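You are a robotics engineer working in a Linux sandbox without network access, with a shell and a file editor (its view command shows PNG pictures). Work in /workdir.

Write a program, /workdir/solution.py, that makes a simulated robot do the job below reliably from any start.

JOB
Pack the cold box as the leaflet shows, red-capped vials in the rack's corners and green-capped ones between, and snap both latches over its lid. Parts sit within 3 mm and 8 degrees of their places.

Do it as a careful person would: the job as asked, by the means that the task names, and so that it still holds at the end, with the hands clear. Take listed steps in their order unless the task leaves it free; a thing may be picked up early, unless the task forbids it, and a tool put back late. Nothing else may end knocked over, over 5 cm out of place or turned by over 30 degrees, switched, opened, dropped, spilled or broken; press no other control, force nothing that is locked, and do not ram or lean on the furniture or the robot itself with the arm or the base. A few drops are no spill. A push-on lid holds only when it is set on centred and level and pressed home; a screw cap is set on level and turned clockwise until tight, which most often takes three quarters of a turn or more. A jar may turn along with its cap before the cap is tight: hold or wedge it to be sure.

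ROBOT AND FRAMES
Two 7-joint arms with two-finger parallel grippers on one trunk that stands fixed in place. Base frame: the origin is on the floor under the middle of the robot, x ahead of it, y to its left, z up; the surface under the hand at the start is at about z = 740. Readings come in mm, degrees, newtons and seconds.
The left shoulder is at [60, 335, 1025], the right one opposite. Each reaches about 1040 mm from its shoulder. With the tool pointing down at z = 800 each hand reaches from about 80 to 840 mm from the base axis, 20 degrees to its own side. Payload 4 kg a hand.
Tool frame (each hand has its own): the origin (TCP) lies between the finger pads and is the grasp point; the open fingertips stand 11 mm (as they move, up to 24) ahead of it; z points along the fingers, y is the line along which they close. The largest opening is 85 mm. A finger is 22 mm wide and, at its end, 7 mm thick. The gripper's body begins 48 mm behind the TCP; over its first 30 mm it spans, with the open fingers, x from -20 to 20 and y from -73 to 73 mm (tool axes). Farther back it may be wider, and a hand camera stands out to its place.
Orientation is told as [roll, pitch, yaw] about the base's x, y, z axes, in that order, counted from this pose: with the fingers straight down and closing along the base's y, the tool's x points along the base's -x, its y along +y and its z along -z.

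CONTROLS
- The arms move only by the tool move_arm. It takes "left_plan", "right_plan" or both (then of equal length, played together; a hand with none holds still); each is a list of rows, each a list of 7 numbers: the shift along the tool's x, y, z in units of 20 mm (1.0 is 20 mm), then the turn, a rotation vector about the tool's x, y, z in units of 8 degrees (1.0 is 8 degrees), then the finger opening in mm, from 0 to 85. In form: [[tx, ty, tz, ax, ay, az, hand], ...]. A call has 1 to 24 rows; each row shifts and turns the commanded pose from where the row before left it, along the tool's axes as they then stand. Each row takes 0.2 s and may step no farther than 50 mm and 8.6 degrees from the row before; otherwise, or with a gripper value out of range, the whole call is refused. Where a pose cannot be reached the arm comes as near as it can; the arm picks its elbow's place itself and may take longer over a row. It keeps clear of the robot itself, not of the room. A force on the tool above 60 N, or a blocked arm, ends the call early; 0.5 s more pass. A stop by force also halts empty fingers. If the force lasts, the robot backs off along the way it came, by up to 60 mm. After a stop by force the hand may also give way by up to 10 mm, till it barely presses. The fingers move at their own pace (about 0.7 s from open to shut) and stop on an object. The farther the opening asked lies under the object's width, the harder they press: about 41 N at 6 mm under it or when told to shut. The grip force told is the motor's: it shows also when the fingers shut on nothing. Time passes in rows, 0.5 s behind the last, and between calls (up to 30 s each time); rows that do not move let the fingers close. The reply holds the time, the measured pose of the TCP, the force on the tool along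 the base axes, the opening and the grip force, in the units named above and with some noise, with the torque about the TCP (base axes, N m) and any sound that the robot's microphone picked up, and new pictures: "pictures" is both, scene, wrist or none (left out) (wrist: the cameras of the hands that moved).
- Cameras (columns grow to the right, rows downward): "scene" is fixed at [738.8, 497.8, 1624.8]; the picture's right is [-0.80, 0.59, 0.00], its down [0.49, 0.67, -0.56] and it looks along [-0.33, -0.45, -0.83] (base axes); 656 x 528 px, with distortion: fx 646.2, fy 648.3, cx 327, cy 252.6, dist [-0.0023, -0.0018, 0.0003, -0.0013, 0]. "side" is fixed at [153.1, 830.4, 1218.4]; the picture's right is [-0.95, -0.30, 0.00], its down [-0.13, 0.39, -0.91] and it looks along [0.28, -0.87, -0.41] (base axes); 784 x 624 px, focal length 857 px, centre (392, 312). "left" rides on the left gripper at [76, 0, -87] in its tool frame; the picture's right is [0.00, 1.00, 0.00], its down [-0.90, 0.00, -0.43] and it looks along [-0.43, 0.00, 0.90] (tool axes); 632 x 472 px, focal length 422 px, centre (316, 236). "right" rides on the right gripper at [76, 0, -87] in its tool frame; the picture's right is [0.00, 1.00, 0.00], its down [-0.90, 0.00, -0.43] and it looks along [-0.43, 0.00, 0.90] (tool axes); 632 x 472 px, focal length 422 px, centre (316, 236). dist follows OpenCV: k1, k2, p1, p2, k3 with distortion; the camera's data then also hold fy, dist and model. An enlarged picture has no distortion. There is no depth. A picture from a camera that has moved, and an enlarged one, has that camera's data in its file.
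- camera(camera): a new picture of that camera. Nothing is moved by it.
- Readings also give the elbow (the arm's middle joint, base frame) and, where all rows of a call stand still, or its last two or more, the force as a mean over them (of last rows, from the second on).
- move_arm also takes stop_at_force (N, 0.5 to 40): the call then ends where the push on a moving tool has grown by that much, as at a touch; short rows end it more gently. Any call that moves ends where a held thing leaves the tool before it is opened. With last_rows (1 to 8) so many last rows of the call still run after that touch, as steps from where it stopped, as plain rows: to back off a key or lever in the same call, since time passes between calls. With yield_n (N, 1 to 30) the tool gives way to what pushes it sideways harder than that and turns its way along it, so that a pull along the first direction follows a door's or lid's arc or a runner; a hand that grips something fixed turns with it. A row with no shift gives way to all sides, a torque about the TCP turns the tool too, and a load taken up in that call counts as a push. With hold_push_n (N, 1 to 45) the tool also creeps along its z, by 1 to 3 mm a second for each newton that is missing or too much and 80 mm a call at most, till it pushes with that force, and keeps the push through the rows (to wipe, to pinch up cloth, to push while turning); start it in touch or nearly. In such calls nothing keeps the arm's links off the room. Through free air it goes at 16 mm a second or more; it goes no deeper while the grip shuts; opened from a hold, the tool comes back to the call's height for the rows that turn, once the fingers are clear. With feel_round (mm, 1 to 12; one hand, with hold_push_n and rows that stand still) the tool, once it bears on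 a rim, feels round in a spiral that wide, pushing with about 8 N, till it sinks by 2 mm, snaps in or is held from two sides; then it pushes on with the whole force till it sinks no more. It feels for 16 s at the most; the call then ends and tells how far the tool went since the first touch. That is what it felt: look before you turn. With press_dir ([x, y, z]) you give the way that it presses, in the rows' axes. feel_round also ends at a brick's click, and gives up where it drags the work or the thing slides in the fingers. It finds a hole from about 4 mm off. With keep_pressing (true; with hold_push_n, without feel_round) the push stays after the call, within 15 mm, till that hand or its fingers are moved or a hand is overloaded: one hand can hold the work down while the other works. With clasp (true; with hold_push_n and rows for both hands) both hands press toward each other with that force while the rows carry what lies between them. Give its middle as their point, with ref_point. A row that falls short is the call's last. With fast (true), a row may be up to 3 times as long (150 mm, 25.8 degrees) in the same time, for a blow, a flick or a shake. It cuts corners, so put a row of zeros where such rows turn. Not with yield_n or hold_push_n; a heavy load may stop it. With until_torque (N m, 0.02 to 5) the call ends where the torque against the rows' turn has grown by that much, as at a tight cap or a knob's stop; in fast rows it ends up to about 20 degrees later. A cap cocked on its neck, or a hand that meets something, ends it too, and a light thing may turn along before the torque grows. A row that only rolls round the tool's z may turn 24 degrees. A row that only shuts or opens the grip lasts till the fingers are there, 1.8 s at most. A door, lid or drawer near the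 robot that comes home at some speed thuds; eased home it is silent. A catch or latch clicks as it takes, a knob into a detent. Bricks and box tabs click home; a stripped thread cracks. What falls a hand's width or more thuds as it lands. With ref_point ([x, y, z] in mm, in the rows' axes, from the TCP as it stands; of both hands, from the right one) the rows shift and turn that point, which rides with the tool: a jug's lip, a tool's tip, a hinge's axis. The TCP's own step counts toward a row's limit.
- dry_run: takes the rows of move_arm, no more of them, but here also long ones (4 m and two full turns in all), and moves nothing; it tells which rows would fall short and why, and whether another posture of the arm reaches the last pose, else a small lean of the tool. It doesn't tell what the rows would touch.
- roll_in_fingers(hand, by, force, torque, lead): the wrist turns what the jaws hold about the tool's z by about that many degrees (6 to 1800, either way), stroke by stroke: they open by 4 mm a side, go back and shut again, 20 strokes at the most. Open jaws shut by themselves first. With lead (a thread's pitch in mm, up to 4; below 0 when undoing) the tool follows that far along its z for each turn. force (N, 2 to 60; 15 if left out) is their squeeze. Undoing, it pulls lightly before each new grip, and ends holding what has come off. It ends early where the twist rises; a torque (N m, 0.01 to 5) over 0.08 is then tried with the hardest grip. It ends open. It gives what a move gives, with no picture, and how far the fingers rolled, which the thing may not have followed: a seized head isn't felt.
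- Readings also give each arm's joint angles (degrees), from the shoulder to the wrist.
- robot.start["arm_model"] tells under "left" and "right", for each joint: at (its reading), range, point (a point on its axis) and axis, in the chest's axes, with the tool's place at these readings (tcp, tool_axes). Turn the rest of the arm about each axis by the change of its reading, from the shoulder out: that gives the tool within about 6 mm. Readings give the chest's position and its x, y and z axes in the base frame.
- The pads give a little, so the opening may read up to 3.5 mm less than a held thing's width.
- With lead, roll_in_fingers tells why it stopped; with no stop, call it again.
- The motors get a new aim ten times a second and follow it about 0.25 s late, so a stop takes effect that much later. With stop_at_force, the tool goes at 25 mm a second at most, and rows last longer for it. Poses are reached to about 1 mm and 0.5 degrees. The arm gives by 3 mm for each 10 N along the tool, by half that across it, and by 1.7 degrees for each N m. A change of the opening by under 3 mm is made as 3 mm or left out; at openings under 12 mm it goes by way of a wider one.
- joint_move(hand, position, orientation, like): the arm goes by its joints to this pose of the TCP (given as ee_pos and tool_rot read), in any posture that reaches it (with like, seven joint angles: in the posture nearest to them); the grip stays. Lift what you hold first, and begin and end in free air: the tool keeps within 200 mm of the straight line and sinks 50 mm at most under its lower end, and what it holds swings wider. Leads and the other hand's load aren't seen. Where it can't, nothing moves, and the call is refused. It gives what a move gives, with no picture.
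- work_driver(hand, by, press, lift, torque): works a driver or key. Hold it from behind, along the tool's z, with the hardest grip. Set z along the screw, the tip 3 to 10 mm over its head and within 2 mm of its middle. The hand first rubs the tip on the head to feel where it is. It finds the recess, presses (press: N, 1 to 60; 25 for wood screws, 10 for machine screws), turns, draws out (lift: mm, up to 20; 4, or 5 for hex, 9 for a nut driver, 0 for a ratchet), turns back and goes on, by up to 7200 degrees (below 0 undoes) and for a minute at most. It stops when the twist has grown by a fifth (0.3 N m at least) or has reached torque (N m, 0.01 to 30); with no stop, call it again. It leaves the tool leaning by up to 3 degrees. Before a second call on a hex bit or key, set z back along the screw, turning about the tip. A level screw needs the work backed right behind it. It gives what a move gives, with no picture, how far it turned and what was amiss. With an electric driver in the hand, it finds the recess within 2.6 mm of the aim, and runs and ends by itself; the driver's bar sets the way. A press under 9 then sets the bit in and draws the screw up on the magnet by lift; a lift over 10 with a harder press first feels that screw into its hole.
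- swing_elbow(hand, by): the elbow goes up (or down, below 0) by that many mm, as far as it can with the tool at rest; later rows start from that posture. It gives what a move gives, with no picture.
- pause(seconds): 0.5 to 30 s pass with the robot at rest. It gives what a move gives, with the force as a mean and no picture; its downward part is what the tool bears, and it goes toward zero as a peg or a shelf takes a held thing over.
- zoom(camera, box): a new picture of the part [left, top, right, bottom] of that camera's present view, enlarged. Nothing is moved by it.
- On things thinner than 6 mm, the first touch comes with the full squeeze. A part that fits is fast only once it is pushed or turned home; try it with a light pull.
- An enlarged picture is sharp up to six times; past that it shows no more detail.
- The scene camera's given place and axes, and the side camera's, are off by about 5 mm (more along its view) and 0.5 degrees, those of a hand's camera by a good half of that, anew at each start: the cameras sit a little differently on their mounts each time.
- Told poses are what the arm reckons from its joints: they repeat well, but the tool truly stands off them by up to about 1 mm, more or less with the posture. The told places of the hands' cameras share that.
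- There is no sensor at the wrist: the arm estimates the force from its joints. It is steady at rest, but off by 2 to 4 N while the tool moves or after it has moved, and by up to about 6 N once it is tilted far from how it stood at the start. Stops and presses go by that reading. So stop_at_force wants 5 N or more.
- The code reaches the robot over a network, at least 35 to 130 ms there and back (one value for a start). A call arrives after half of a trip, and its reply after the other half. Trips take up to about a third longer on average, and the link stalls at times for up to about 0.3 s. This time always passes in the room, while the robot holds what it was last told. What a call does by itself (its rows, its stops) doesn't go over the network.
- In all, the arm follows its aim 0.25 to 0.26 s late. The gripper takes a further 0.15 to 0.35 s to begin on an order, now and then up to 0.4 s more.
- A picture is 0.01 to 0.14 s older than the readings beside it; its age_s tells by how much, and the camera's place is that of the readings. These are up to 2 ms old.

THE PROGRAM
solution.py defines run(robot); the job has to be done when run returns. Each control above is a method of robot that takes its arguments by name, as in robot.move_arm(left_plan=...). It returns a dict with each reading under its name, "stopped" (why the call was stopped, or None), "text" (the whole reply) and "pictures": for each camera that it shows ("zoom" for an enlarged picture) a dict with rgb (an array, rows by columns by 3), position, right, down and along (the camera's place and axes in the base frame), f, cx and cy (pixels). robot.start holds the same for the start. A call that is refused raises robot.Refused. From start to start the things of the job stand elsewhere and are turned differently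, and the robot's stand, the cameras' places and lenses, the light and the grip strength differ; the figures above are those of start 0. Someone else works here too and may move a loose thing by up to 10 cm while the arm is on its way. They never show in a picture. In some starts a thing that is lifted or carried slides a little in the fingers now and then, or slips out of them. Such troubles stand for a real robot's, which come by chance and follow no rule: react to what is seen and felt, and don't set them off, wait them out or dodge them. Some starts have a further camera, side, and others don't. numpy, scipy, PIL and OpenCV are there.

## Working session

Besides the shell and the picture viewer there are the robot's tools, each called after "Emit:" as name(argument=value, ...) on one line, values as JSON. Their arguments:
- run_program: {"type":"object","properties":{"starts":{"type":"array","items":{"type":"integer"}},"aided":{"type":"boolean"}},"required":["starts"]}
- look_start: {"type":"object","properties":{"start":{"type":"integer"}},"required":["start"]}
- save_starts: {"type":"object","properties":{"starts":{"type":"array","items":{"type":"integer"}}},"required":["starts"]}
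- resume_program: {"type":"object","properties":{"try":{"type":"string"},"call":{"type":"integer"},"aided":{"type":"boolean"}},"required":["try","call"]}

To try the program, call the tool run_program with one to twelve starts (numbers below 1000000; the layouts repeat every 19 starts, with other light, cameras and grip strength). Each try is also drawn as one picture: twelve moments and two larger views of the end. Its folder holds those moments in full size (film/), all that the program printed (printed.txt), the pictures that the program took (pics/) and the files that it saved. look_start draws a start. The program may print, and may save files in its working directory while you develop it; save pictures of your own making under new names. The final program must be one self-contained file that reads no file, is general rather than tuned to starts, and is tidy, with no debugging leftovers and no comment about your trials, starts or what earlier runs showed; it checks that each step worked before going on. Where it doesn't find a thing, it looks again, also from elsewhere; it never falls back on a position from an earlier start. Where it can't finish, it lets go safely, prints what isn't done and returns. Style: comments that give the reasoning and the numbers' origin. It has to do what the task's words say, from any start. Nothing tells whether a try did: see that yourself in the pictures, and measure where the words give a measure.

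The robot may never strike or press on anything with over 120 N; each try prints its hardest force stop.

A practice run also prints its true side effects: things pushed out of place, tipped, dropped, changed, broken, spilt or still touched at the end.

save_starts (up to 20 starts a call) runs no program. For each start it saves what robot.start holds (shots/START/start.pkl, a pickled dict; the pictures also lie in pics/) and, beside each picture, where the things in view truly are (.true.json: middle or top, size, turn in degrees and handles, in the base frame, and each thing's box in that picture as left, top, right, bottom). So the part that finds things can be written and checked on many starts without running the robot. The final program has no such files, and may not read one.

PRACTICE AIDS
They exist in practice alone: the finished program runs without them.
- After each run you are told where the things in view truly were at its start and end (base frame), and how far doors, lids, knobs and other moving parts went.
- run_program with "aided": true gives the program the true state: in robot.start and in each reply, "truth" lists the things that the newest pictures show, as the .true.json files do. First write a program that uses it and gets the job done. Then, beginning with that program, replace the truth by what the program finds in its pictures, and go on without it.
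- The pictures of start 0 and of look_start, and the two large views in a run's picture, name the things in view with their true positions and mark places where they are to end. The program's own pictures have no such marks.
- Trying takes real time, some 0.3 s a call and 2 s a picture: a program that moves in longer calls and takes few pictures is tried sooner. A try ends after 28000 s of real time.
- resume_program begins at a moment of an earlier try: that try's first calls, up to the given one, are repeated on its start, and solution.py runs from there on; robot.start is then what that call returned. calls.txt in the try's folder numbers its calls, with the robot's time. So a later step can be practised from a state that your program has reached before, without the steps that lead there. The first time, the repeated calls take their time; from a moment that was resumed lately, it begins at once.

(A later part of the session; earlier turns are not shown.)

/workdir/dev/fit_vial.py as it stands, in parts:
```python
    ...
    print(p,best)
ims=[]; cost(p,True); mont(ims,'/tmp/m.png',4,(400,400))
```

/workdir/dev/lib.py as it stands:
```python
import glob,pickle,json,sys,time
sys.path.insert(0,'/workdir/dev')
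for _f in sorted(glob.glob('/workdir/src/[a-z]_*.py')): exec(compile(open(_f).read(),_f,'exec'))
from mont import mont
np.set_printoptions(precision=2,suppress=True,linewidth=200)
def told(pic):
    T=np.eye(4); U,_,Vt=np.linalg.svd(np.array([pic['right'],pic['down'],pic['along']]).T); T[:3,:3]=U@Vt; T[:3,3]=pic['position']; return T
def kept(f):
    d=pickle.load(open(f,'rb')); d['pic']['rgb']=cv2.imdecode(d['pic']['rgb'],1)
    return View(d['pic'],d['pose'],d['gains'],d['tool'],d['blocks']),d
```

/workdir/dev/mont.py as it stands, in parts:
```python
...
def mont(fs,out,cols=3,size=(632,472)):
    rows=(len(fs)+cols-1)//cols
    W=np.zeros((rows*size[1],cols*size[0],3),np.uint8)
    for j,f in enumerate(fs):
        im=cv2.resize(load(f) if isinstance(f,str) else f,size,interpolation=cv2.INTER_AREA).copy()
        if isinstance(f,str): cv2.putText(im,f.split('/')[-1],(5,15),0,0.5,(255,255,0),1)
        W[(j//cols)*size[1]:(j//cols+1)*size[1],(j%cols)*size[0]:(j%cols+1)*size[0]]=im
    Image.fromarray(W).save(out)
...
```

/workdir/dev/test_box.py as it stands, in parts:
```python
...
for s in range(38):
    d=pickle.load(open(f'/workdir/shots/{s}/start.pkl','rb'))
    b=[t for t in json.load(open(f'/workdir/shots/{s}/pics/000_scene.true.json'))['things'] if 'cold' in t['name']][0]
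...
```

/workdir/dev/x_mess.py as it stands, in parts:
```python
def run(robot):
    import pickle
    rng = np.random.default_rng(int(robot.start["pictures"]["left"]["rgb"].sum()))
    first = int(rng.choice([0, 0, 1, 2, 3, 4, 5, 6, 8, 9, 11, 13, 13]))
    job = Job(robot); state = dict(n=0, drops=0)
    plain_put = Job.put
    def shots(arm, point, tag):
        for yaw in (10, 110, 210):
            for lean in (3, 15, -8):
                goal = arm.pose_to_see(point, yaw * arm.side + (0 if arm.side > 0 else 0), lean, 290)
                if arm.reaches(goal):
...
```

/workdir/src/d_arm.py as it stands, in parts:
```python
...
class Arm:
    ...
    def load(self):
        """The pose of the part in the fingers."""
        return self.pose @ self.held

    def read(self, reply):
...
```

```bash
cd /workdir && grep -B4 DROPPED runs/01[345]_*/log.txt | grep -E "grasped|DROPPED|STOP" | cut -c1-230; grep -h SLID runs/01[345]_*/log.txt | cut -c1-150; cat runs/016_*/log.txt | grep -A1 "let fall" | grep -v '^--' | cut -c1-260
```

```text
runs/014_start4/log.txt-[84 167s] grasped [-0.1  0.1  0.  -0.   0.   0.3] [0.76, 61.0, 0.11]
runs/014_start4/log.txt-[86 168s] STOP stopped in row 1 (left hand): the held thing left the tool; the commanded pose is now the measured one [] [358.8 261.4 849.8] [-0.7  0.8  0.7] 0.0
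runs/014_start4/log.txt:[86 168s] DROPPED coolant pack [358.8 261.4 849.8] [-136.1  181.5   17.7]
runs/014_start6/log.txt-[60 126s] grasped [ 0.   0.1  0.  -0.   0.  -0.2] [0.95, 75.0, 0.1]
runs/014_start6/log.txt-[62 127s] STOP stopped in row 1 (left hand): the held thing left the tool; the commanded pose is now the measured one [] [445.2 376.7 850.9] [-1.3 -3.3  1.6] 0.0
runs/014_start6/log.txt:[62 127s] DROPPED coolant pack [445.2 376.7 850.9] [-136.4  339.9   19.8]
runs/014_start6/log.txt-[235 380s] grasped [ 0.1 -0.   0.   0.   0.  -0. ] [1.0, 20.0, 0.25]
runs/014_start6/log.txt-[238 386s] STOP stopped in row 16 (right hand): the held thing left the tool; the commanded pose is now the measured one [] [584.    4.2 940.3] [-2.   0.9  0.2] 0.0
runs/014_start6/log.txt:[238 386s] DROPPED red-capped vial [584.    4.2 940.3] [ 11.  -31.6 137.4]
runs/015_start15/log.txt-[383 590s] grasped [ 0. -0.  0.  0.  0. -0.] [0.88, 52.0, 0.13]
runs/015_start15/log.txt-[385 592s] STOP stopped in row 5 (right hand): the held thing left the tool; the commanded pose is now the measured one [] [ 530.4 -330.2  932.1] [ 2.   0.1 -3.2] 0.0
runs/015_start15/log.txt:[385 592s] DROPPED lid [ 530.4 -330.2  932.1] [  -3.4 -255.4  132.1]
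runs/015_start17/log.txt-[130 246s] grasped [0.  0.2 0.  0.  0.  0.1] [1.0, 194.0, 0.06]
runs/015_start17/log.txt-[132 248s] STOP stopped in row 5 (left hand): the held thing left the tool; the commanded pose is now the measured one ['heard: thud'] [ 270.3 -114.   960.9] [-0.2 -1.  -0.6] 0.0
runs/015_start17/log.txt:[132 248s] DROPPED vial rack [ 270.3 -114.   960.9] [-158.    -0.4  136.6]
runs/015_start18/log.txt-[86 164s] grasped [-0.   0.1  0.  -0.  -0.   0.1] [0.76, 60.0, 0.11]
runs/015_start18/log.txt-[88 166s] STOP stopped in row 5 (left hand): the held thing left the tool; the commanded pose is now the measured one ['heard: thud'] [395.3 155.9 967.9] [ 0.8 -0.9  1.4] 0.0
runs/015_start18/log.txt:[88 166s] DROPPED coolant pack [395.3 155.9 967.9] [-136.9  232.8  136.7]
runs/015_start19/log.txt-[379 592s] grasped [-0.2 -0.1  0.   0.   0.   0. ] [1.0, 56.0, 0.12]
runs/015_start19/log.txt-[382 596s] STOP stopped in row 8 (right hand): the held thing left the tool; the commanded pose is now the measured one ['heard: thud'] [ 451.7 -100.8  916.4] [ 0.3 -0.8  0.4] 21.3
runs/015_start19/log.txt:[382 596s] DROPPED temperature logger [ 451.7 -100.8  916.4] [ -74.6 -117.3  135. ]
runs/015_start21/log.txt-[41 90s] grasped [ 0.3 -0.2  0.  -0.   0.  -0.4] [0.72, 57.0, 0.12]
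runs/015_start21/log.txt-[44 96s] STOP stopped in row 11 (left hand): the held thing left the tool; the commanded pose is now the measured one [] [388.1 165.4 968.9] [-1.  -0.2 -1.7] 0.0
runs/015_start21/log.txt:[44 96s] DROPPED coolant pack [388.1 165.4 968.9] [-80.4 231.9 137. ]
[54 104s] load 0.23 SLID [ 1.   0.1 -3.3  0.1  0.2 -1. ] [0.9, 71.0, 0.27] 14.8
[77 138s] load 0.3 SLID [-0.7  0.5 -0.3  0.3  0.5 -3.7] [1.0, 77.0, 0.28] 14.8
[196 318s] load 0.48 SLID [-0.3 -0.5  0.1 -1.   0.1  0. ] [0.96, 52.0, 0.41] 14.4
[215 352s] load 0.64 SLID [-0.4 -0.3  0.1 -0.5  0.3 -0. ] [0.98, 57.0, 0.33] 14.8
[239 386s] load 0.63 SLID [-0.3  0.2  0.1  0.5  0.7  0. ] [0.91, 49.0, 0.2] 14.8
[262 422s] load 0.64 SLID [ 0.4 -0.2  0.7  0.3 -0.6 -0. ] [0.96, 43.0, 0.24] 14.8
[287 456s] load 0.46 SLID [ 0.8 -0.2  0.1 -0.1 -1.2  0. ] [0.96, 52.0, 0.33] 14.8
[329 516s] load 0.5 SLID [ 0.6  0.   1.2  0.8 -0.1  0. ] [1.0, 52.0, 0.24] 14.8
[352 550s] load 0.66 SLID [ 0.  -0.1  0.2  0.4 -0.2 -0.3] [0.78, 121.0, 0.09] 53.6
[375 582s] load 0.54 SLID [-0.  -0.2 -0.6  1.7  0.  -0. ] [1.0, 58.0, 0.22] 45.5
[171 278s] load 0.39 SLID [-1.3  0.5  0.3  0.5  1.9 -0. ] [0.91, 48.0, 0.2] 15.0
[196 310s] load 0.54 SLID [-0.7  0.5  0.5  0.5  1.2  0. ] [0.89, 48.0, 0.17] 15.0
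[226 352s] load 0.31 SLID [ 0.9  1.4 -1.7 -2.5 -2.5 -0.1] [0.62, 35.0, 0.74] 15.0
[180 302s] load 0.73 SLID [-0.3  0.2 -0.2  0.2  0.5  0. ] [0.96, 50.0, 0.16] 14.8
[253 406s] load 0.41 SLID [-0.7  0.1  0.2  0.2  0.9 -0. ] [0.82, 46.0, 0.4] 14.8
[272 439s] load 0.64 SLID [-0.5 -0.2 -0.3 -0.6  0.7  0. ] [1.0, 50.0, 0.24] 14.8
[302 481s] load 0.84 SLID [-0.1 -0.2  0.1 -0.1  0.2  0. ] [1.0, 49.0, 0.24] 14.8
[330 517s] load 0.65 SLID [-0.3 -0.4  0.2 -0.6  0.3 -0. ] [1.0, 47.0, 0.25] 14.8
[109 210s] load 0.72 SLID [ 0.1  0.   1.  -0.   0.4  0.2] [0.92, 74.0, 0.21] 14.8
[156 286s] load 0.67 SLID [-0.2  0.4  0.6  0.2  0.2 -0. ] [0.92, 48.0, 0.18] 14.8
[226 398s] load 0.63 SLID [-0.4  0.3  0.4  0.4  0.6  0. ] [0.94, 49.0, 0.19] 14.8
[248 434s] load 0.55 SLID [-0.7  0.   0.3  0.3  0.7  0. ] [0.95, 52.0, 0.32] 14.8
[276 472s] load 0.5 SLID [ 0.1 -0.6  0.5 -0.4 -0.4  0. ] [0.95, 52.0, 0.32] 14.8
[300 505s] load 0.74 SLID [-0.1 -0.2 -0.1 -0.1  0.1 -0. ] [1.0, 49.0, 0.24] 14.8
[169 281s] load 0.62 SLID [-0.1 -0.5 -1.7  0.  -0.4 -0. ] [0.92, 48.0, 0.16] 15.0
[190 314s] load 0.57 SLID [-0.3 -0.3 -0.  -0.4  0.4 -0. ] [0.91, 49.0, 0.33] 14.3
[219 358s] load 0.63 SLID [-0.  -0.4  0.1 -0.5 -0.3 -0. ] [0.93, 51.0, 0.31] 15.0
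[239 390s] load 0.81 SLID [-0.1  0.2  0.2  0.2  0.2  0. ] [0.96, 50.0, 0.17] 14.3
[263 428s] load 0.82 SLID [ 0.2  0.3 -0.5  0.2 -0.5  0. ] [1.0, 48.0, 0.22] 15.0
[286 460s] load 0.53 SLID [-0.7 -0.   0.5  0.3  0.6  0. ] [0.87, 47.0, 0.33] 15.0
[310 494s] load 0.79 SLID [ 0.2 -0.  -0.1 -0.1 -0.1  0. ] [0.98, 47.0, 0.22] 15.0
[42 101s] load 0.63 SLID [ 0.6  0.   0.   0.1 -0.3 -0.1] [0.9, 70.0, 0.29] 14.7
[103 195s] load 0.68 SLID [ 0.8  0.1  0.4  0.  -0.7  0.1] [0.9, 70.0, 0.3] 14.7
[173 312s] load 0.77 SLID [ 0.   0.2 -0.   0.3 -0.   0. ] [0.92, 48.0, 0.19] 14.7
[200 350s] load 0.84 SLID [ 0.2  0.   0.1 -0.3 -0.4 -0. ] [0.96, 53.0, 0.34] 14.7
[224 390s] load 0.56 SLID [-0.1 -0.5  0.1 -0.7 -0.1 -0. ] [0.89, 49.0, 0.33] 14.7
[245 424s] load 0.63 SLID [ 0.4 -0.1 -0.1 -0.1 -0.6 -0. ] [0.98, 49.0, 0.19] 14.7
[267 460s] load 0.48 SLID [ 0.3  0.3 -0.9 -0.1 -0.5  0. ] [0.96, 47.0, 0.26] 14.7
[289 494s] load 0.5 SLID [-0.6 -0.1 -1.1 -0.7  0.2  0. ] [0.96, 48.0, 0.26] 14.7
[311 532s] load 0.48 SLID [-0.3 -0.1 -0.6 -0.3  0.4 -0. ] [0.98, 49.0, 0.25] 14.7
[339 570s] load 0.38 SLID [-0.5 -0.3 -0.2 -0.5  0.3  0. ] [0.92, 45.0, 0.25] 14.7
[63 133s] load 0.65 SLID [-0.3  0.4 -0.5  0.2  0.2  0. ] [0.86, 69.0, 0.21] 14.8
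[107 206s] load 0.72 SLID [ 0.3 -0.1  1.6 -0.   0.5 -0.3] [0.88, 70.0, 0.23] 14.8
[167 295s] load 0.62 SLID [ 0.3  0.  -0.7  0.3 -0.5 -0. ] [0.88, 46.0, 0.18] 14.8
[196 335s] load 0.75 SLID [ 0.   0.3 -0.1  0.6 -0.   0. ] [1.0, 56.0, 0.31] 14.8
[226 380s] load 0.66 SLID [-0.5  0.2 -0.6 -0.6  0.2  0. ] [0.95, 53.0, 0.32] 14.8
[280 449s] load 0.6 SLID [-0.4  0.  -0.7  0.4  0.4  0. ] [0.96, 48.0, 0.19] 14.8
[308 488s] load 0.57 SLID [ 0.6  0.2  0.2  0.5 -0.9  0. ] [0.92, 45.0, 0.3] 14.8
[336 527s] load 0.79 SLID [ 0.1 -0.3  0.1 -0.3 -0.2 -0. ] [1.0, 49.0, 0.25] 14.8
[358 561s] load 0.37 SLID [ 0.5  0.6 -1.1 -0.3 -0.3 -0. ] [0.88, 49.0, 0.45] 14.8
[377 590s] load 0.37 SLID [-0.5 -0.7  0.5 -0.6  0.5 -0. ] [0.92, 45.0, 0.26] 14.8
[421 654s] load 0.67 SLID [ 0.  -0.1 -0.5  1.  -0.   0. ] [0.98, 56.0, 0.2] 45.6
[123 220s] load 0.78 SLID [ 0.2 -0.2  1.1 -0.2  0.1 -0.3] [0.91, 72.0, 0.21] 14.7
[176 291s] load 0.52 SLID [-0.8  0.2 -0.2  0.4  1.1 -0. ] [0.92, 47.0, 0.17] 14.7
[197 321s] load 0.58 SLID [-0.4  0.2 -0.9  0.8  0.6 -0. ] [0.88, 45.0, 0.17] 14.7
[219 357s] load 0.6 SLID [-0.2 -0.7  0.1 -0.7  0.4  0. ] [0.96, 53.0, 0.32] 14.7
[92 172s] load 0.25 SLID [ 0.3  0.1 -0.   0.  -0.2  5.3] [0.85, 67.0, 0.22] 14.8
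[115 207s] load 0.22 SLID [-0.4  0.1 -0.3  0.2  0.2  5. ] [0.82, 65.0, 0.22] 14.8
[158 276s] load 0.25 SLID [-0.  -0.2 -1.7 -0.1  0.4 -0. ] [0.96, 50.0, 0.17] 14.8
[186 311s] load 0.75 SLID [-0.2  0.2 -0.3  0.3  0.4 -0. ] [0.98, 51.0, 0.17] 14.8
[214 347s] load 0.54 SLID [-0.7  0.5  0.5 -0.2  1.   0. ] [0.91, 51.0, 0.32] 14.8
[244 385s] load 0.77 SLID [-0.3  0.1  0.1  0.1  0.5 -0. ] [0.92, 48.0, 0.16] 14.8
[267 422s] load 0.56 SLID [ 0.1 -0.6  0.3 -0.4 -0.3 -0. ] [0.93, 50.0, 0.32] 14.8
[316 498s] load 0.83 SLID [ 0.  -0.2 -0.1 -0.2 -0.   0. ] [0.98, 46.0, 0.24] 14.8
[162 284s] load 0.63 SLID [ 0.3  0.  -0.4  0.2 -0.5  0. ] [0.9, 47.0, 0.19] 14.9
[189 319s] load 0.77 SLID [ 0.1  0.  -0.7  0.3 -0.2  0. ] [0.94, 49.0, 0.18] 14.9
[214 356s] load 0.73 SLID [-0.2  0.3 -0.1  0.3  0.2 -0. ] [0.96, 55.0, 0.34] 14.9
[264 428s] load 0.64 SLID [-0.5 -0.   0.2  0.1  0.5  0. ] [0.93, 52.0, 0.34] 14.9
[293 469s] load 0.76 SLID [ 0.3 -0.2 -0.1 -0.2 -0.6 -0. ] [0.96, 48.0, 0.25] 14.9
[322 511s] load 0.81 SLID [ 0.3 -0.2  0.  -0.1 -0.4  0. ] [1.0, 50.0, 0.24] 14.9
[344 543s] load 0.62 SLID [ 0.7 -0.1  0.6  0.4 -0.9 -0. ] [0.94, 47.0, 0.25] 14.9
[178 317s] load 0.72 SLID [-0.3  0.2  0.3 -0.2  0.2  0. ] [0.87, 48.0, 0.32] 14.8
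[202 356s] load 0.66 SLID [-1.  -0.3  0.7 -0.  -0.  -0. ] [0.88, 49.0, 0.32] 14.8
[255 430s] load 0.75 SLID [ 0.3  0.2 -0.3  0.2 -0.6  0. ] [1.0, 51.0, 0.22] 14.8
[274 462s] load 0.6 SLID [-0.5 -0.1 -0.6 -0.5  0.5 -0. ] [0.98, 49.0, 0.22] 14.8
[301 503s] load 0.57 SLID [-0.6 -0.1  0.1 -0.1  0.8  0. ] [1.0, 50.0, 0.22] 14.8
[66 130s] load 0.82 SLID [ 0.   0.3  0.5  0.2  0.3 -0.1] [0.96, 76.0, 0.21] 14.8
[136 237s] load 0.22 SLID [ 0.  -0.1 -5.4 -0.2  0.1 -1.3] [0.95, 189.0, 0.23] 15.2
[159 271s] load 0.6 SLID [-0.3  0.3  0.1  0.4  0.6  0. ] [0.9, 47.0, 0.18] 14.8
[178 298s] load 0.73 SLID [ 0.4  0.  -0.   0.  -0.5  0. ] [0.92, 48.0, 0.17] 14.8
[199 332s] load 0.79 SLID [ 0.1  0.2 -0.1  0.1 -0.2 -0. ] [0.96, 54.0, 0.31] 14.8
[219 363s] load 0.63 SLID [ 0.4  0.2  0.3  0.3 -0.6 -0. ] [0.96, 50.0, 0.18] 14.8
[239 395s] load 0.6 SLID [-0.3  0.4 -0.3  0.1  0.5  0. ] [0.95, 53.0, 0.32] 14.8
[266 431s] load 0.79 SLID [-0.3  0.1 -0.2  0.   0.4 -0. ] [0.96, 54.0, 0.31] 14.8
[293 465s] load 0.83 SLID [ 0.   0.2 -0.8 -0.1  0.2  0. ] [1.0, 48.0, 0.23] 14.8
[325 504s] load 0.52 SLID [ 0.3  0.4 -0.2  0.5 -0.7 -0. ] [0.94, 45.0, 0.26] 14.8
[112 210s] load 0.19 SLID [ 0.1 -0.2 -2.4  0.  -0.1 -3.1] [0.86, 67.0, 0.22] 14.7
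[157 276s] load 0.57 SLID [ 0.5 -0.  -0.3  0.1 -0.8  0. ] [0.94, 49.0, 0.19] 14.7
[185 315s] load 0.8 SLID [ 0.2  0.1  0.   0.2 -0.4 -0. ] [0.95, 53.0, 0.33] 14.7
[212 357s] load 0.52 SLID [-0.3 -1.   0.4 -1.  -0.4 -0. ] [0.91, 49.0, 0.37] 14.7
[241 395s] load 0.48 SLID [-0.2  0.2  0.3  0.7  0.3 -0. ] [0.96, 50.0, 0.19] 14.7
[270 435s] load 0.75 SLID [-0.3 -0.2  0.2 -0.   0.4 -0. ] [0.95, 53.0, 0.29] 14.7
[298 475s] load 0.69 SLID [-0.4  0.1 -0.5 -0.1  0.6 -0. ] [0.98, 48.0, 0.22] 14.7
[327 517s] load 0.7 SLID [-0.1 -0.1  0.  -0.6  0.5  0. ] [0.98, 45.0, 0.24] 14.4
[101 179s] load 0.1 SLID [ 0.  -0.6 -1.7 -0.5  0.1  3.7] [0.94, 74.0, 0.2] 14.8
[126 217s] load 0.07 SLID [ 0.2  0.3 -1.2  0.2 -0.2 -3.8] [0.85, 67.0, 0.21] 14.8
[220 366s] load 0.72 SLID [-0.4 -0.4  0.2 -0.4  0.  -0. ] [0.91, 52.0, 0.33] 14.8
[242 399s] load 0.52 SLID [ 0.5 -0.3 -0.7 -0.1 -0.6  0. ] [0.94, 49.0, 0.18] 14.8
[265 435s] load 0.66 SLID [ 0.  -0.6  0.4 -0.1 -0.2 -0. ] [0.91, 51.0, 0.29] 14.8
[319 515s] load 0.76 SLID [ 0.3 -0.4  0.4 -0.1 -0.3  0. ] [0.96, 49.0, 0.22] 14.8
[342 554s] load 0.06 SLID [-0.  -1.   1.9 -1.3 -0.6 -0. ] [0.96, 52.0, 0.33] 14.5
[149 262s] load 0.66 SLID [ 0.5 -0.  -0.1 -0.  -0.6  0. ] [0.94, 46.0, 0.16] 14.8
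[168 292s] load 0.61 SLID [ 0.5  0.2  0.2 -0.1 -0.7  0. ] [0.86, 48.0, 0.32] 14.8
[189 329s] load 0.62 SLID [-0.2 -0.5  0.3 -0.3  0.6  0. ] [0.89, 50.0, 0.32] 14.8
[210 361s] load 0.6 SLID [ 0.5 -0.   0.3 -0.1 -0.6  0. ] [0.98, 49.0, 0.16] 14.8
[239 400s] load 0.74 SLID [-0.4 -0.2  0.1 -0.2  0.5  0. ] [1.0, 50.0, 0.23] 14.8
[268 437s] load 0.54 SLID [ 0.6  0.4 -0.6 -0.3 -0.3 -0. ] [0.95, 53.0, 0.3] 14.8
[293 469s] load 0.67 SLID [ 0.3 -0.1 -0.3 -0.3 -0.1  0. ] [1.0, 50.0, 0.23] 14.8
[67 141s] load 0.69 SLID [ 0.2  0.4  0.8  0.3  0.3 -0.4] [0.85, 68.0, 0.25] 14.8
[169 299s] load 0.15 SLID [ 0.3  0.1 -2.2  0.2 -0.4  0. ] [0.94, 49.0, 0.17] 14.8
[188 332s] load 0.81 SLID [ 0.1  0.3  0.2  0.2 -0.3 -0. ] [1.0, 54.0, 0.33] 14.4
[211 372s] load 0.02 SLID [ 0.1 -0.2 -2.9 -0.3 -0.2  0. ] [0.96, 54.0, 0.34] 14.8
[238 411s] load 0.65 SLID [ 0.5  0.1  0.6 -0.  -0.7  0. ] [0.96, 50.0, 0.18] 14.4
[267 452s] load 0.5 SLID [ 0.1  0.6 -0.9  0.  -0.6  0. ] [0.98, 50.0, 0.26] 14.8
[288 489s] load 0.32 SLID [ 0.3  0.4 -0.8  0.5 -0.8  0. ] [0.94, 48.0, 0.26] 14.8
[317 531s] load 0.25 SLID [-0.1 -0.1 -0.8 -0.3 -0.1  0. ] [1.0, 49.0, 0.26] 14.8
[339 563s] load 0.62 SLID [-0.5 -0.  -0.5 -0.4  0.2 -0. ] [0.94, 46.0, 0.25] 14.8
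[175 323s] load 0.52 SLID [-0.1 -0.7 -0.6 -0.9  0.5 -0. ] [0.9, 47.0, 0.19] 14.8
[202 362s] load 0.66 SLID [-0.3  0.8  0.6  0.1  0.5 -0. ] [0.96, 54.0, 0.31] 14.8
[231 409s] load 0.71 SLID [-0.4  0.1 -0.4 -0.5  0.3 -0. ] [0.95, 53.0, 0.32] 14.8
[260 451s] load 0.48 SLID [-0.4 -0.4 -1.2  0.2  0.5  0. ] [0.96, 50.0, 0.17] 14.8
[280 486s] load 0.12 SLID [ 0.7 -0.2  1.  -1.  -0.7  0. ] [1.0, 47.0, 0.24] 14.5
[301 518s] load 0.52 SLID [-0.5 -0.2  0.5 -0.1  0.5  0. ] [0.86, 48.0, 0.39] 14.8
[328 553s] load 0.35 SLID [-0.1 -0.1 -0.5 -0.3  0.4 -0. ] [0.96, 49.0, 0.24] 14.8
[356 591s] load 0.68 SLID [-0.1 -0.3 -0.1 -0.6  0.1  0. ] [0.88, 42.0, 0.27] 14.8
[66 132s] load 0.81 SLID [-0.   0.4  0.2  0.2  0.2 -0.1] [0.97, 77.0, 0.2] 14.8
[154 261s] load 0.09 SLID [-0.  -0.  -8.2 -0.   0.1  0.2] [0.78, 159.0, 0.24] 15.2
[177 295s] load 0.43 SLID [ 0.6 -0.4 -0.9 -0.2 -0.7 -0. ] [0.92, 47.0, 0.18] 14.8
[199 327s] load 0.83 SLID [ 0.1 -0.5 -0.4 -0.  -0.2 -0. ] [0.96, 52.0, 0.33] 14.4
[220 364s] load 0.62 SLID [-0.5 -0.3 -0.1 -0.5  0.6  0. ] [0.95, 53.0, 0.34] 14.8
[249 404s] load 0.82 SLID [ 0.3  0.1  0.1  0.1 -0.4  0. ] [0.96, 50.0, 0.18] 14.4
[271 438s] load 0.69 SLID [-0.  -0.2 -0.3 -0.3  0.2  0. ] [1.0, 48.0, 0.23] 14.8
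[295 474s] load 0.81 SLID [-0.1  0.5 -1.2  0.1 -0.5  0. ] [0.98, 48.0, 0.24] 14.8
[322 512s] load 0.56 SLID [ 0.3 -0.1 -0.4 -0.3 -0.   0. ] [0.98, 46.0, 0.24] 14.8
[351 550s] load 0.5 SLID [-0.4 -0.4 -0.  -0.4  0.2  0. ] [0.93, 43.0, 0.25] 14.8
[148 261s] load 0.42 SLID [ 0.3  0.2 -2.6  0.1 -0.3 -0.2] [0.83, 165.0, 0.24] 15.7
[174 297s] load 0.52 SLID [ 0.5  0.  -0.6  0.2 -0.7  0. ] [0.92, 46.0, 0.18] 14.7
[220 360s] load 0.71 SLID [ 0.4  0.2 -0.4  0.3  0.1  0. ] [0.96, 55.0, 0.31] 14.7
[248 397s] load 0.62 SLID [-0.2 -0.1 -0.2  0.1  0.2 -0. ] [0.87, 45.0, 0.18] 14.7
[297 468s] load 0.65 SLID [ 0.4  0.3  0.1  0.5 -0.5 -0. ] [1.0, 50.0, 0.25] 14.7
[338 532s] load 0.63 SLID [ 0.5  0.3  0.4  0.6 -0.4  0. ] [0.96, 46.0, 0.25] 14.7
[157 275s] load 0.57 SLID [-0.3 -0.3 -0.9 -0.1  0.6  0. ] [0.85, 45.0, 0.18] 14.8
[176 308s] load 0.62 SLID [-0.7 -0.   0.1 -0.2  0.9  0. ] [0.96, 54.0, 0.36] 14.8
[194 342s] load 0.62 SLID [-0.   0.4  0.1  0.5 -0.1 -0. ] [0.98, 57.0, 0.33] 14.8
[244 415s] load 0.62 SLID [-0.4 -0.2  0.2 -0.1  0.8 -0. ] [0.94, 48.0, 0.23] 14.8
[322 522s] load 0.52 SLID [-0.4 -0.2 -0.5 -0.8  0.5  0. ] [0.92, 45.0, 0.24] 14.8
[370 591s] load 0.75 SLID [ 0.  -0.  -0.4  1.4 -0.1  0. ] [1.0, 57.0, 0.2] 45.6
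[210 360s] load 0.7 SLID [-0.2 -0.4  0.  -0.5  0.4 -0. ] [0.96, 54.0, 0.33] 14.8
[233 395s] load 0.73 SLID [-0.3  0.2  0.1  0.3  0.5 -0. ] [0.92, 48.0, 0.2] 14.8
[285 470s] load 0.71 SLID [ 0.1 -0.2  0.3  0.  -0.6  0. ] [0.85, 47.0, 0.4] 14.8
[308 502s] load 0.26 SLID [-0.3 -0.7  0.4 -0.1 -0.5  0. ] [0.98, 44.0, 0.28] 14.8
[153 276s] let fall red-capped vial [  3.    8.8 136.2]
[159 290s] [('red-capped vial', [623.0, -5.0, 791.0], 90)]
[172 312s] let fall red-capped vial [-24.6  25.2 135.7]
[178 324s] [('red-capped vial', [620.0, -14.0, 791.0], 91)]
[190 345s] let fall red-capped vial [-90.4 -54.6 137. ]
[191 351s] elbow right -81 -8 [ 29.  38.  -2.  67.  -0.  77. 140.]
[208 384s] let fall red-capped vial [ 15.8 -28.9 136.4]
[215 401s] [('red-capped vial', [592.0, 15.0, 795.0], 39), ('red-capped vial', [530.0, -85.0, 756.0], 90), ('red-capped vial', [621.0, -15.0, 791.0], 91)]
[44 97s] let fall coolant pack [-61.  169.6 137.8]
[45 104s] elbow left 100 36 [  6.  26. -16.  89.   6.  69. 148.]
[62 136s] let fall coolant pack [ 53.8  -1.2 136.4]
[68 151s] [('coolant pack', [538.0, 20.0, 773.0], 90)]
[80 174s] let fall coolant pack [-53.5  -0.7 138.4]
[81 178s] elbow left 107 20 [ 30.  34.  -7.  74.   2.  74. 133.]
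[98 211s] let fall coolant pack [  1.3 -52.8 136.4]
[104 223s] [('coolant pack', [549.0, 2.0, 792.0], 90), ('coolant pack', [538.0, 20.0, 773.0], 90), ('coolant pack', [520.0, 45.0, 813.0], 88)]
[147 268s] let fall red-capped vial [ 25.5  24.7 138.1]
[148 274s] elbow right -93 -50 [ 26.  41. -20.  64.  11.  79. 126.]
[166 306s] let fall red-capped vial [-25.2  24.5 136.9]
[171 318s] elbow right 95 66 [ 59.  33.  30.  80. -14.  70. -59.]
[184 345s] let fall red-capped vial [-29.6 -31.9 137.6]
[185 350s] elbow right -79 -53 [ 20.  30. -22.  83.   9.  71. 128.]
[203 381s] let fall red-capped vial [-50.3 -54.9 138. ]
[209 395s] [('red-capped vial', [506.0, -48.0, 791.0], 91), ('red-capped vial', [476.0, -8.0, 791.0], 90), ('red-capped vial', [510.0, 8.0, 799.0], 48)]
[126 225s] let fall coolant pack [ -0.4 -54.2 136.9]
[131 239s] elbow left -83 -45 [ 50.  44.  23.  56. -13.  80. -61.]
[150 276s] let fall vial rack [  0.5  -0.9 136.9]
[156 288s] [('coolant pack', [537.0, -22.0, 805.0], 90), ('white vial rack', [520.0, 34.0, 834.0], 87)]
[170 314s] let fall red-capped vial [ 24.8  25.5 134.8]
[176 328s] [('coolant pack', [537.0, -23.0, 805.0], 90), ('white vial rack', [520.0, 32.0, 833.0], 87)]
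[188 352s] let fall red-capped vial [-43.1  13.1 136.1]
[194 370s] elbow right 83 17 [ 45.  36.   9.  71.  -2.  72. -67.]
[115 218s] let fall coolant pack [  1.9 -54.7 137.8]
[120 232s] elbow left -73 -23 [ 54.  46.  13.  52.  -6.  82. -74.]
[133 256s] let fall vial rack [ -0.2  -0.3 136.3]
[134 260s] elbow left 91 50 [ 34.  43. -20.  60.  11.  80. 119.]
[152 294s] let fall red-capped vial [ 25.1  24.9 133.6]
[157 308s] elbow right 104 61 [ 50.  33.  28.  78. -13.  70. -52.]
[170 335s] let fall red-capped vial [-24.1  25.3 136.1]
[172 344s] elbow right -85 -67 [ 18.  32. -27.  82.  12.  71. 124.]
[310 493s] let fall green-capped vial [-78.7  78.8 136.8]
[316 505s] [('green-capped vial', [364.0, 60.0, 756.0], 90)]
[328 526s] let fall green-capped vial [  0.7 -25.2 137.3]
[334 539s] [('green-capped vial', [414.0, -33.0, 793.0], 61), ('green-capped vial', [364.0, 60.0, 756.0], 90), ('green-capped vial', [432.0, -16.0, 787.0], 4)]
[348 564s] let fall inner cover [ -0.1  -0.1 136.6]
[354 578s] [('green-capped vial', [414.0, -33.0, 793.0], 61), ('green-capped vial', [364.0, 60.0, 756.0], 90), ('green-capped vial', [432.0, -16.0, 787.0], 4)]
[368 602s] let fall temperature logger [  0.3   0.2 138.3]
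[369 606s] elbow right -80 -53 [ 22.  29. -22.  85.   9.  70. 125.]
[230 372s] let fall red-capped vial [ 25.4 -24.3 136.9]
[237 388s] [('red-capped vial', [561.0, -7.0, 791.0], 79)]
[250 411s] let fall green-capped vial [-113.2   88.5  137.5]
[256 424s] [('red-capped vial', [561.0, -7.0, 791.0], 79)]
[268 446s] let fall green-capped vial [  0.6  25.2 137.1]
[273 459s] elbow left -74 -60 [ 47.  38.  27.  69. -15.  74. -52.]
[287 481s] let fall green-capped vial [-24.8   0.8 136.8]
[293 492s] [('red-capped vial', [561.0, -7.0, 791.0], 79), ('green-capped vial', [516.0, 44.0, 812.0], 93)]
[356 575s] let fall inner cover [  1.2  -0.2 138.6]
[361 588s] elbow left -79 -67 [ 50.  38.  30.  71. -16.  74. -51.]
[375 611s] let fall temperature logger [ -1.2   0.7 135.2]
[381 624s] [('yellow temperature logger', [517.0, -6.0, 826.0], 109)]
[395 648s] let fall lid [  0.7  -0.1 136. ]
[400 660s] elbow right 70 59 [ 52.  43.  28.  61. -16.  79. -58.]
[360 582s] let fall inner cover [  0.2  47.5 136.5]
[361 588s] elbow left 72 55 [ 32.  45. -23.  58.  13.  82. 119.]
[397 644s] let fall temperature logger [ -91.7 -146.1  134.2]
[403 657s] [('grey inner cover', [457.0, 68.0, 788.0], 35)]
[417 683s] let fall lid [  0.5  -0.  137. ]
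[418 688s] elbow right -102 -46 [ 13.  29. -19.  85.   8.  70. 137.]
[346 551s] let fall inner cover [ -0.7  -0.2 136.3]
[351 565s] elbow left -70 -46 [ 53.  36.  22.  73. -10.  72. -63.]
[365 589s] let fall temperature logger [ -0.2   1.3 134. ]
[371 602s] [('yellow temperature logger', [457.0, -51.0, 852.0], 14)]
[385 626s] let fall lid [  0.3   0.1 135.8]
[390 639s] elbow right 76 51 [ 52.  33.  24.  79. -11.  70. -58.]
[120 219s] let fall coolant pack [ -0.1 -53.9 136.9]
[126 232s] [('coolant pack', [486.0, -92.0, 805.0], 90)]
[138 256s] let fall vial rack [-28.8  -0.6 136.8]
[143 269s] elbow left -72 -57 [ 61.  38.  26.  69. -14.  75. -66.]
[157 297s] let fall red-capped vial [ 25.2  25.4 136.1]
[162 312s] elbow right 103 58 [ 50.  33.  27.  78. -12.  70. -53.]
[175 333s] let fall red-capped vial [-94.8 -22.2 136.9]
[181 346s] [('coolant pack', [486.0, -92.0, 805.0], 90), ('white vial rack', [463.0, -54.0, 873.0], 14), ('red-capped vial', [325.0, -106.0, 756.0], 90), ('red-capped vial', [466.0, -49.0, 772.0], 90)]
```

```bash
cd /workdir && cat dev/mont.py && python3 - <<'E'
exec(open('/workdir/dev/lib.py').read())
fs=sorted(glob.glob('runs/016_*/v*mess*.pkl'))
from collections import OrderedDict
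sc=OrderedDict()
for f in fs: sc.setdefault((f.split('/')[1],f.split('/')[2].split('_',1)[1]),[]).append(f)
for i,(k,v) in enumerate(sc.items()):
    d=kept(v[-1])[1]; th=d['truth']['things'] if isinstance(d['truth'],dict) else d['truth']
    print(i,k[0][4:],k[1][:-4],len(v),[(t['name'].split()[0][:5],t['tilt']) for t in th if t.get('tilt',0)>3])
E
```

```text
import sys,pickle,numpy as np,cv2
from PIL import Image
def load(f):
    if f.endswith('.pkl'): return pickle.load(open(f,'rb'))['pic']['rgb']
    return np.array(Image.open(f).convert('RGB'))
def mont(fs,out,cols=3,size=(632,472)):
    rows=(len(fs)+cols-1)//cols
    W=np.zeros((rows*size[1],cols*size[0],3),np.uint8)
    for j,f in enumerate(fs):
        im=cv2.resize(load(f) if isinstance(f,str) else f,size,interpolation=cv2.INTER_AREA).copy()
        if isinstance(f,str): cv2.putText(im,f.split('/')[-1],(5,15),0,0.5,(255,255,0),1)
        W[(j//cols)*size[1]:(j//cols+1)*size[1],(j%cols)*size[0]:(j%cols+1)*size[0]]=im
    Image.fromarray(W).save(out)
if __name__=='__main__':
    cols=int(sys.argv[2]); sc=float(sys.argv[3])
    mont(sys.argv[4:],sys.argv[1],cols,(int(632*sc),int(472*sc)))
0 start10 mess0_vial 3 [('red-c', 90)]
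1 start10 mess1_vial 3 [('red-c', 91)]
2 start10 mess2_vial 3 [('red-c', 90), ('red-c', 91)]
3 start10 mess3_vial 3 [('red-c', 39), ('red-c', 90), ('red-c', 91)]
4 start11 mess0_pack 3 []
5 start11 mess1_pack 3 [('coola', 90)]
6 start11 mess2_pack 3 [('coola', 90)]
7 start11 mess3_pack 3 [('coola', 90), ('coola', 90), ('coola', 88)]
8 start13 mess0_vial 3 [('red-c', 48)]
9 start13 mess1_vial 3 [('red-c', 90), ('red-c', 48)]
10 start13 mess2_vial 3 [('red-c', 91), ('red-c', 90), ('red-c', 48)]
11 start13 mess3_vial 3 [('red-c', 91), ('red-c', 90), ('red-c', 48)]
12 start16 mess0_pack 3 [('coola', 90)]
13 start16 mess1_rack 3 [('coola', 90), ('white', 87)]
14 start16 mess2_vial 3 [('coola', 90), ('white', 87)]
15 start16 mess3_vial 3 [('coola', 90), ('white', 87), ('red-c', 69)]
16 start2 mess0_pack 3 [('coola', 90)]
17 start2 mess1_rack 3 [('coola', 90), ('white', 47)]
18 start2 mess2_vial 3 [('coola', 90), ('white', 47)]
19 start2 mess3_vial 3 [('coola', 90), ('white', 47), ('red-c', 47)]
20 start20 mess0_vial 3 [('green', 90)]
21 start20 mess1_vial 3 [('green', 61), ('green', 90), ('green', 4)]
22 start20 mess2_cover 3 [('green', 61), ('green', 90), ('green', 4)]
23 start20 mess3_logger 3 [('green', 61), ('green', 90), ('yello', 73)]
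24 start3 mess0_vial 3 [('red-c', 79)]
25 start3 mess1_vial 3 [('red-c', 79)]
26 start3 mess2_vial 3 [('red-c', 79)]
27 start3 mess3_vial 3 [('red-c', 79), ('green', 93)]
28 start5 mess0_cover 3 []
29 start5 mess1_logger 3 [('yello', 109)]
30 start5 mess2_lid 3 [('yello', 109)]
31 start7 mess0_cover 3 [('grey', 35)]
32 start7 mess1_logger 3 [('grey', 35)]
33 start7 mess2_lid 3 [('grey', 35)]
34 start8 mess0_cover 3 []
35 start8 mess1_logger 3 [('yello', 14)]
36 start8 mess2_lid 3 []
37 start9 mess0_pack 3 [('coola', 90)]
38 start9 mess1_rack 3 [('coola', 90), ('white', 19)]
39 start9 mess2_vial 3 [('coola', 90), ('white', 14), ('red-c', 90)]
40 start9 mess3_vial 3 [('coola', 90), ('white', 14), ('red-c', 90), ('red-c', 90)]
```

```bash
cd /workdir && cat > dev/scenes.py <<'E'
from collections import OrderedDict
def scenes():
    fs=sorted(glob.glob('/workdir/runs/016_*/v*mess*.pkl')); sc=OrderedDict()
    for f in fs: sc.setdefault((f.split('/')[3],f.split('/')[4].split('_',1)[1]),[]).append(f)
    return list(sc.items())
E
python3 - <<'E'
exec(open('/workdir/dev/lib.py').read()); exec(open('/workdir/dev/scenes.py').read())
S=scenes(); ims=[]
for i in (0,3,5,8,12,13,16,20,24,29,31,37):
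    v,d=kept(S[i][1][1]); im=v.picture['rgb'].copy(); cv2.putText(im,str(i),(5,25),0,1,(255,255,0),2); ims.append(im)
mont(ims,'/tmp/m.png',4,(480,358))
E
```

```text
(no output)
```

View /tmp/m.png

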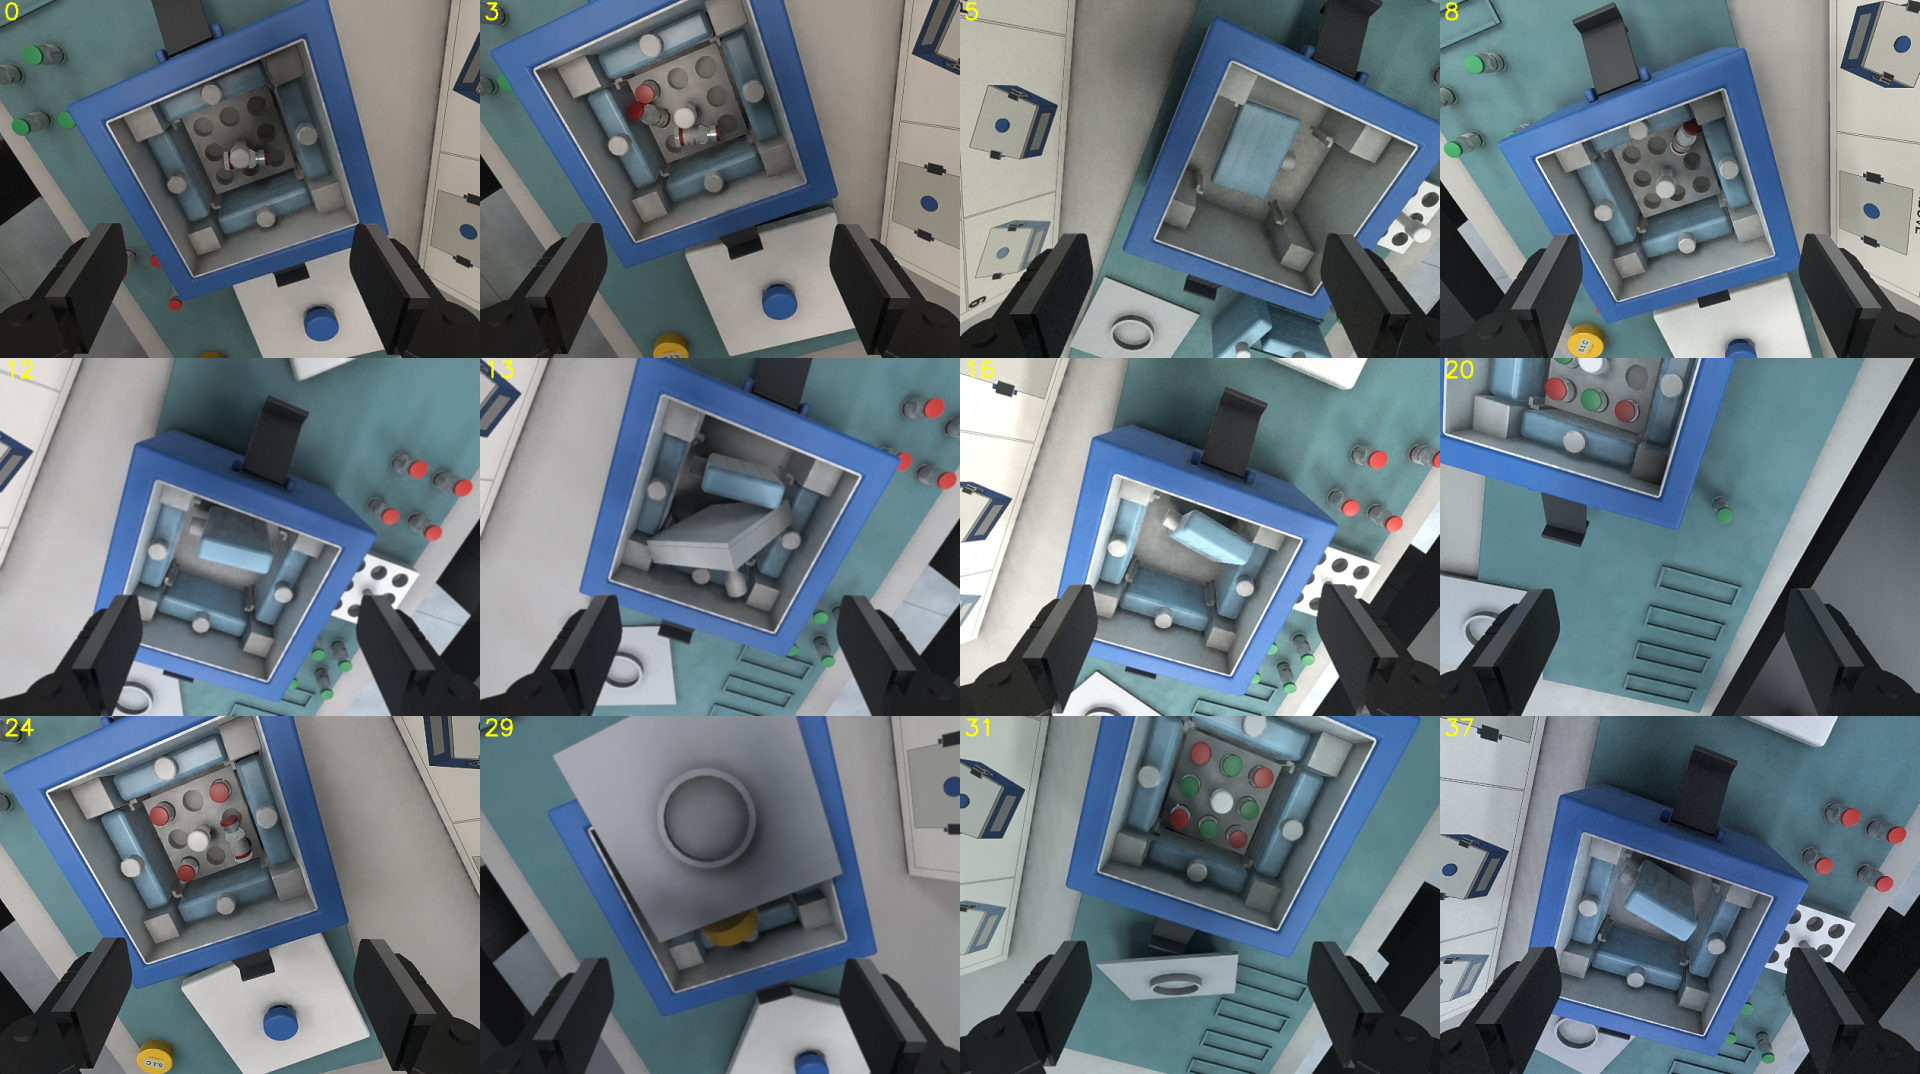

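```bash
cd /workdir && python3 - <<'E'
exec(open('/workdir/dev/lib.py').read())
ims=[]
for s in (0,11,14,1,7,10):
    d=pickle.load(open(f'shots/{s}/start.pkl','rb')); im=d['pictures']['scene']['rgb'].copy(); cv2.putText(im,str(s),(5,25),0,1,(255,255,0),2); ims.append(im)
mont(ims,'/tmp/m.png',3,(656,528))
E
```

```text
(no output)
```

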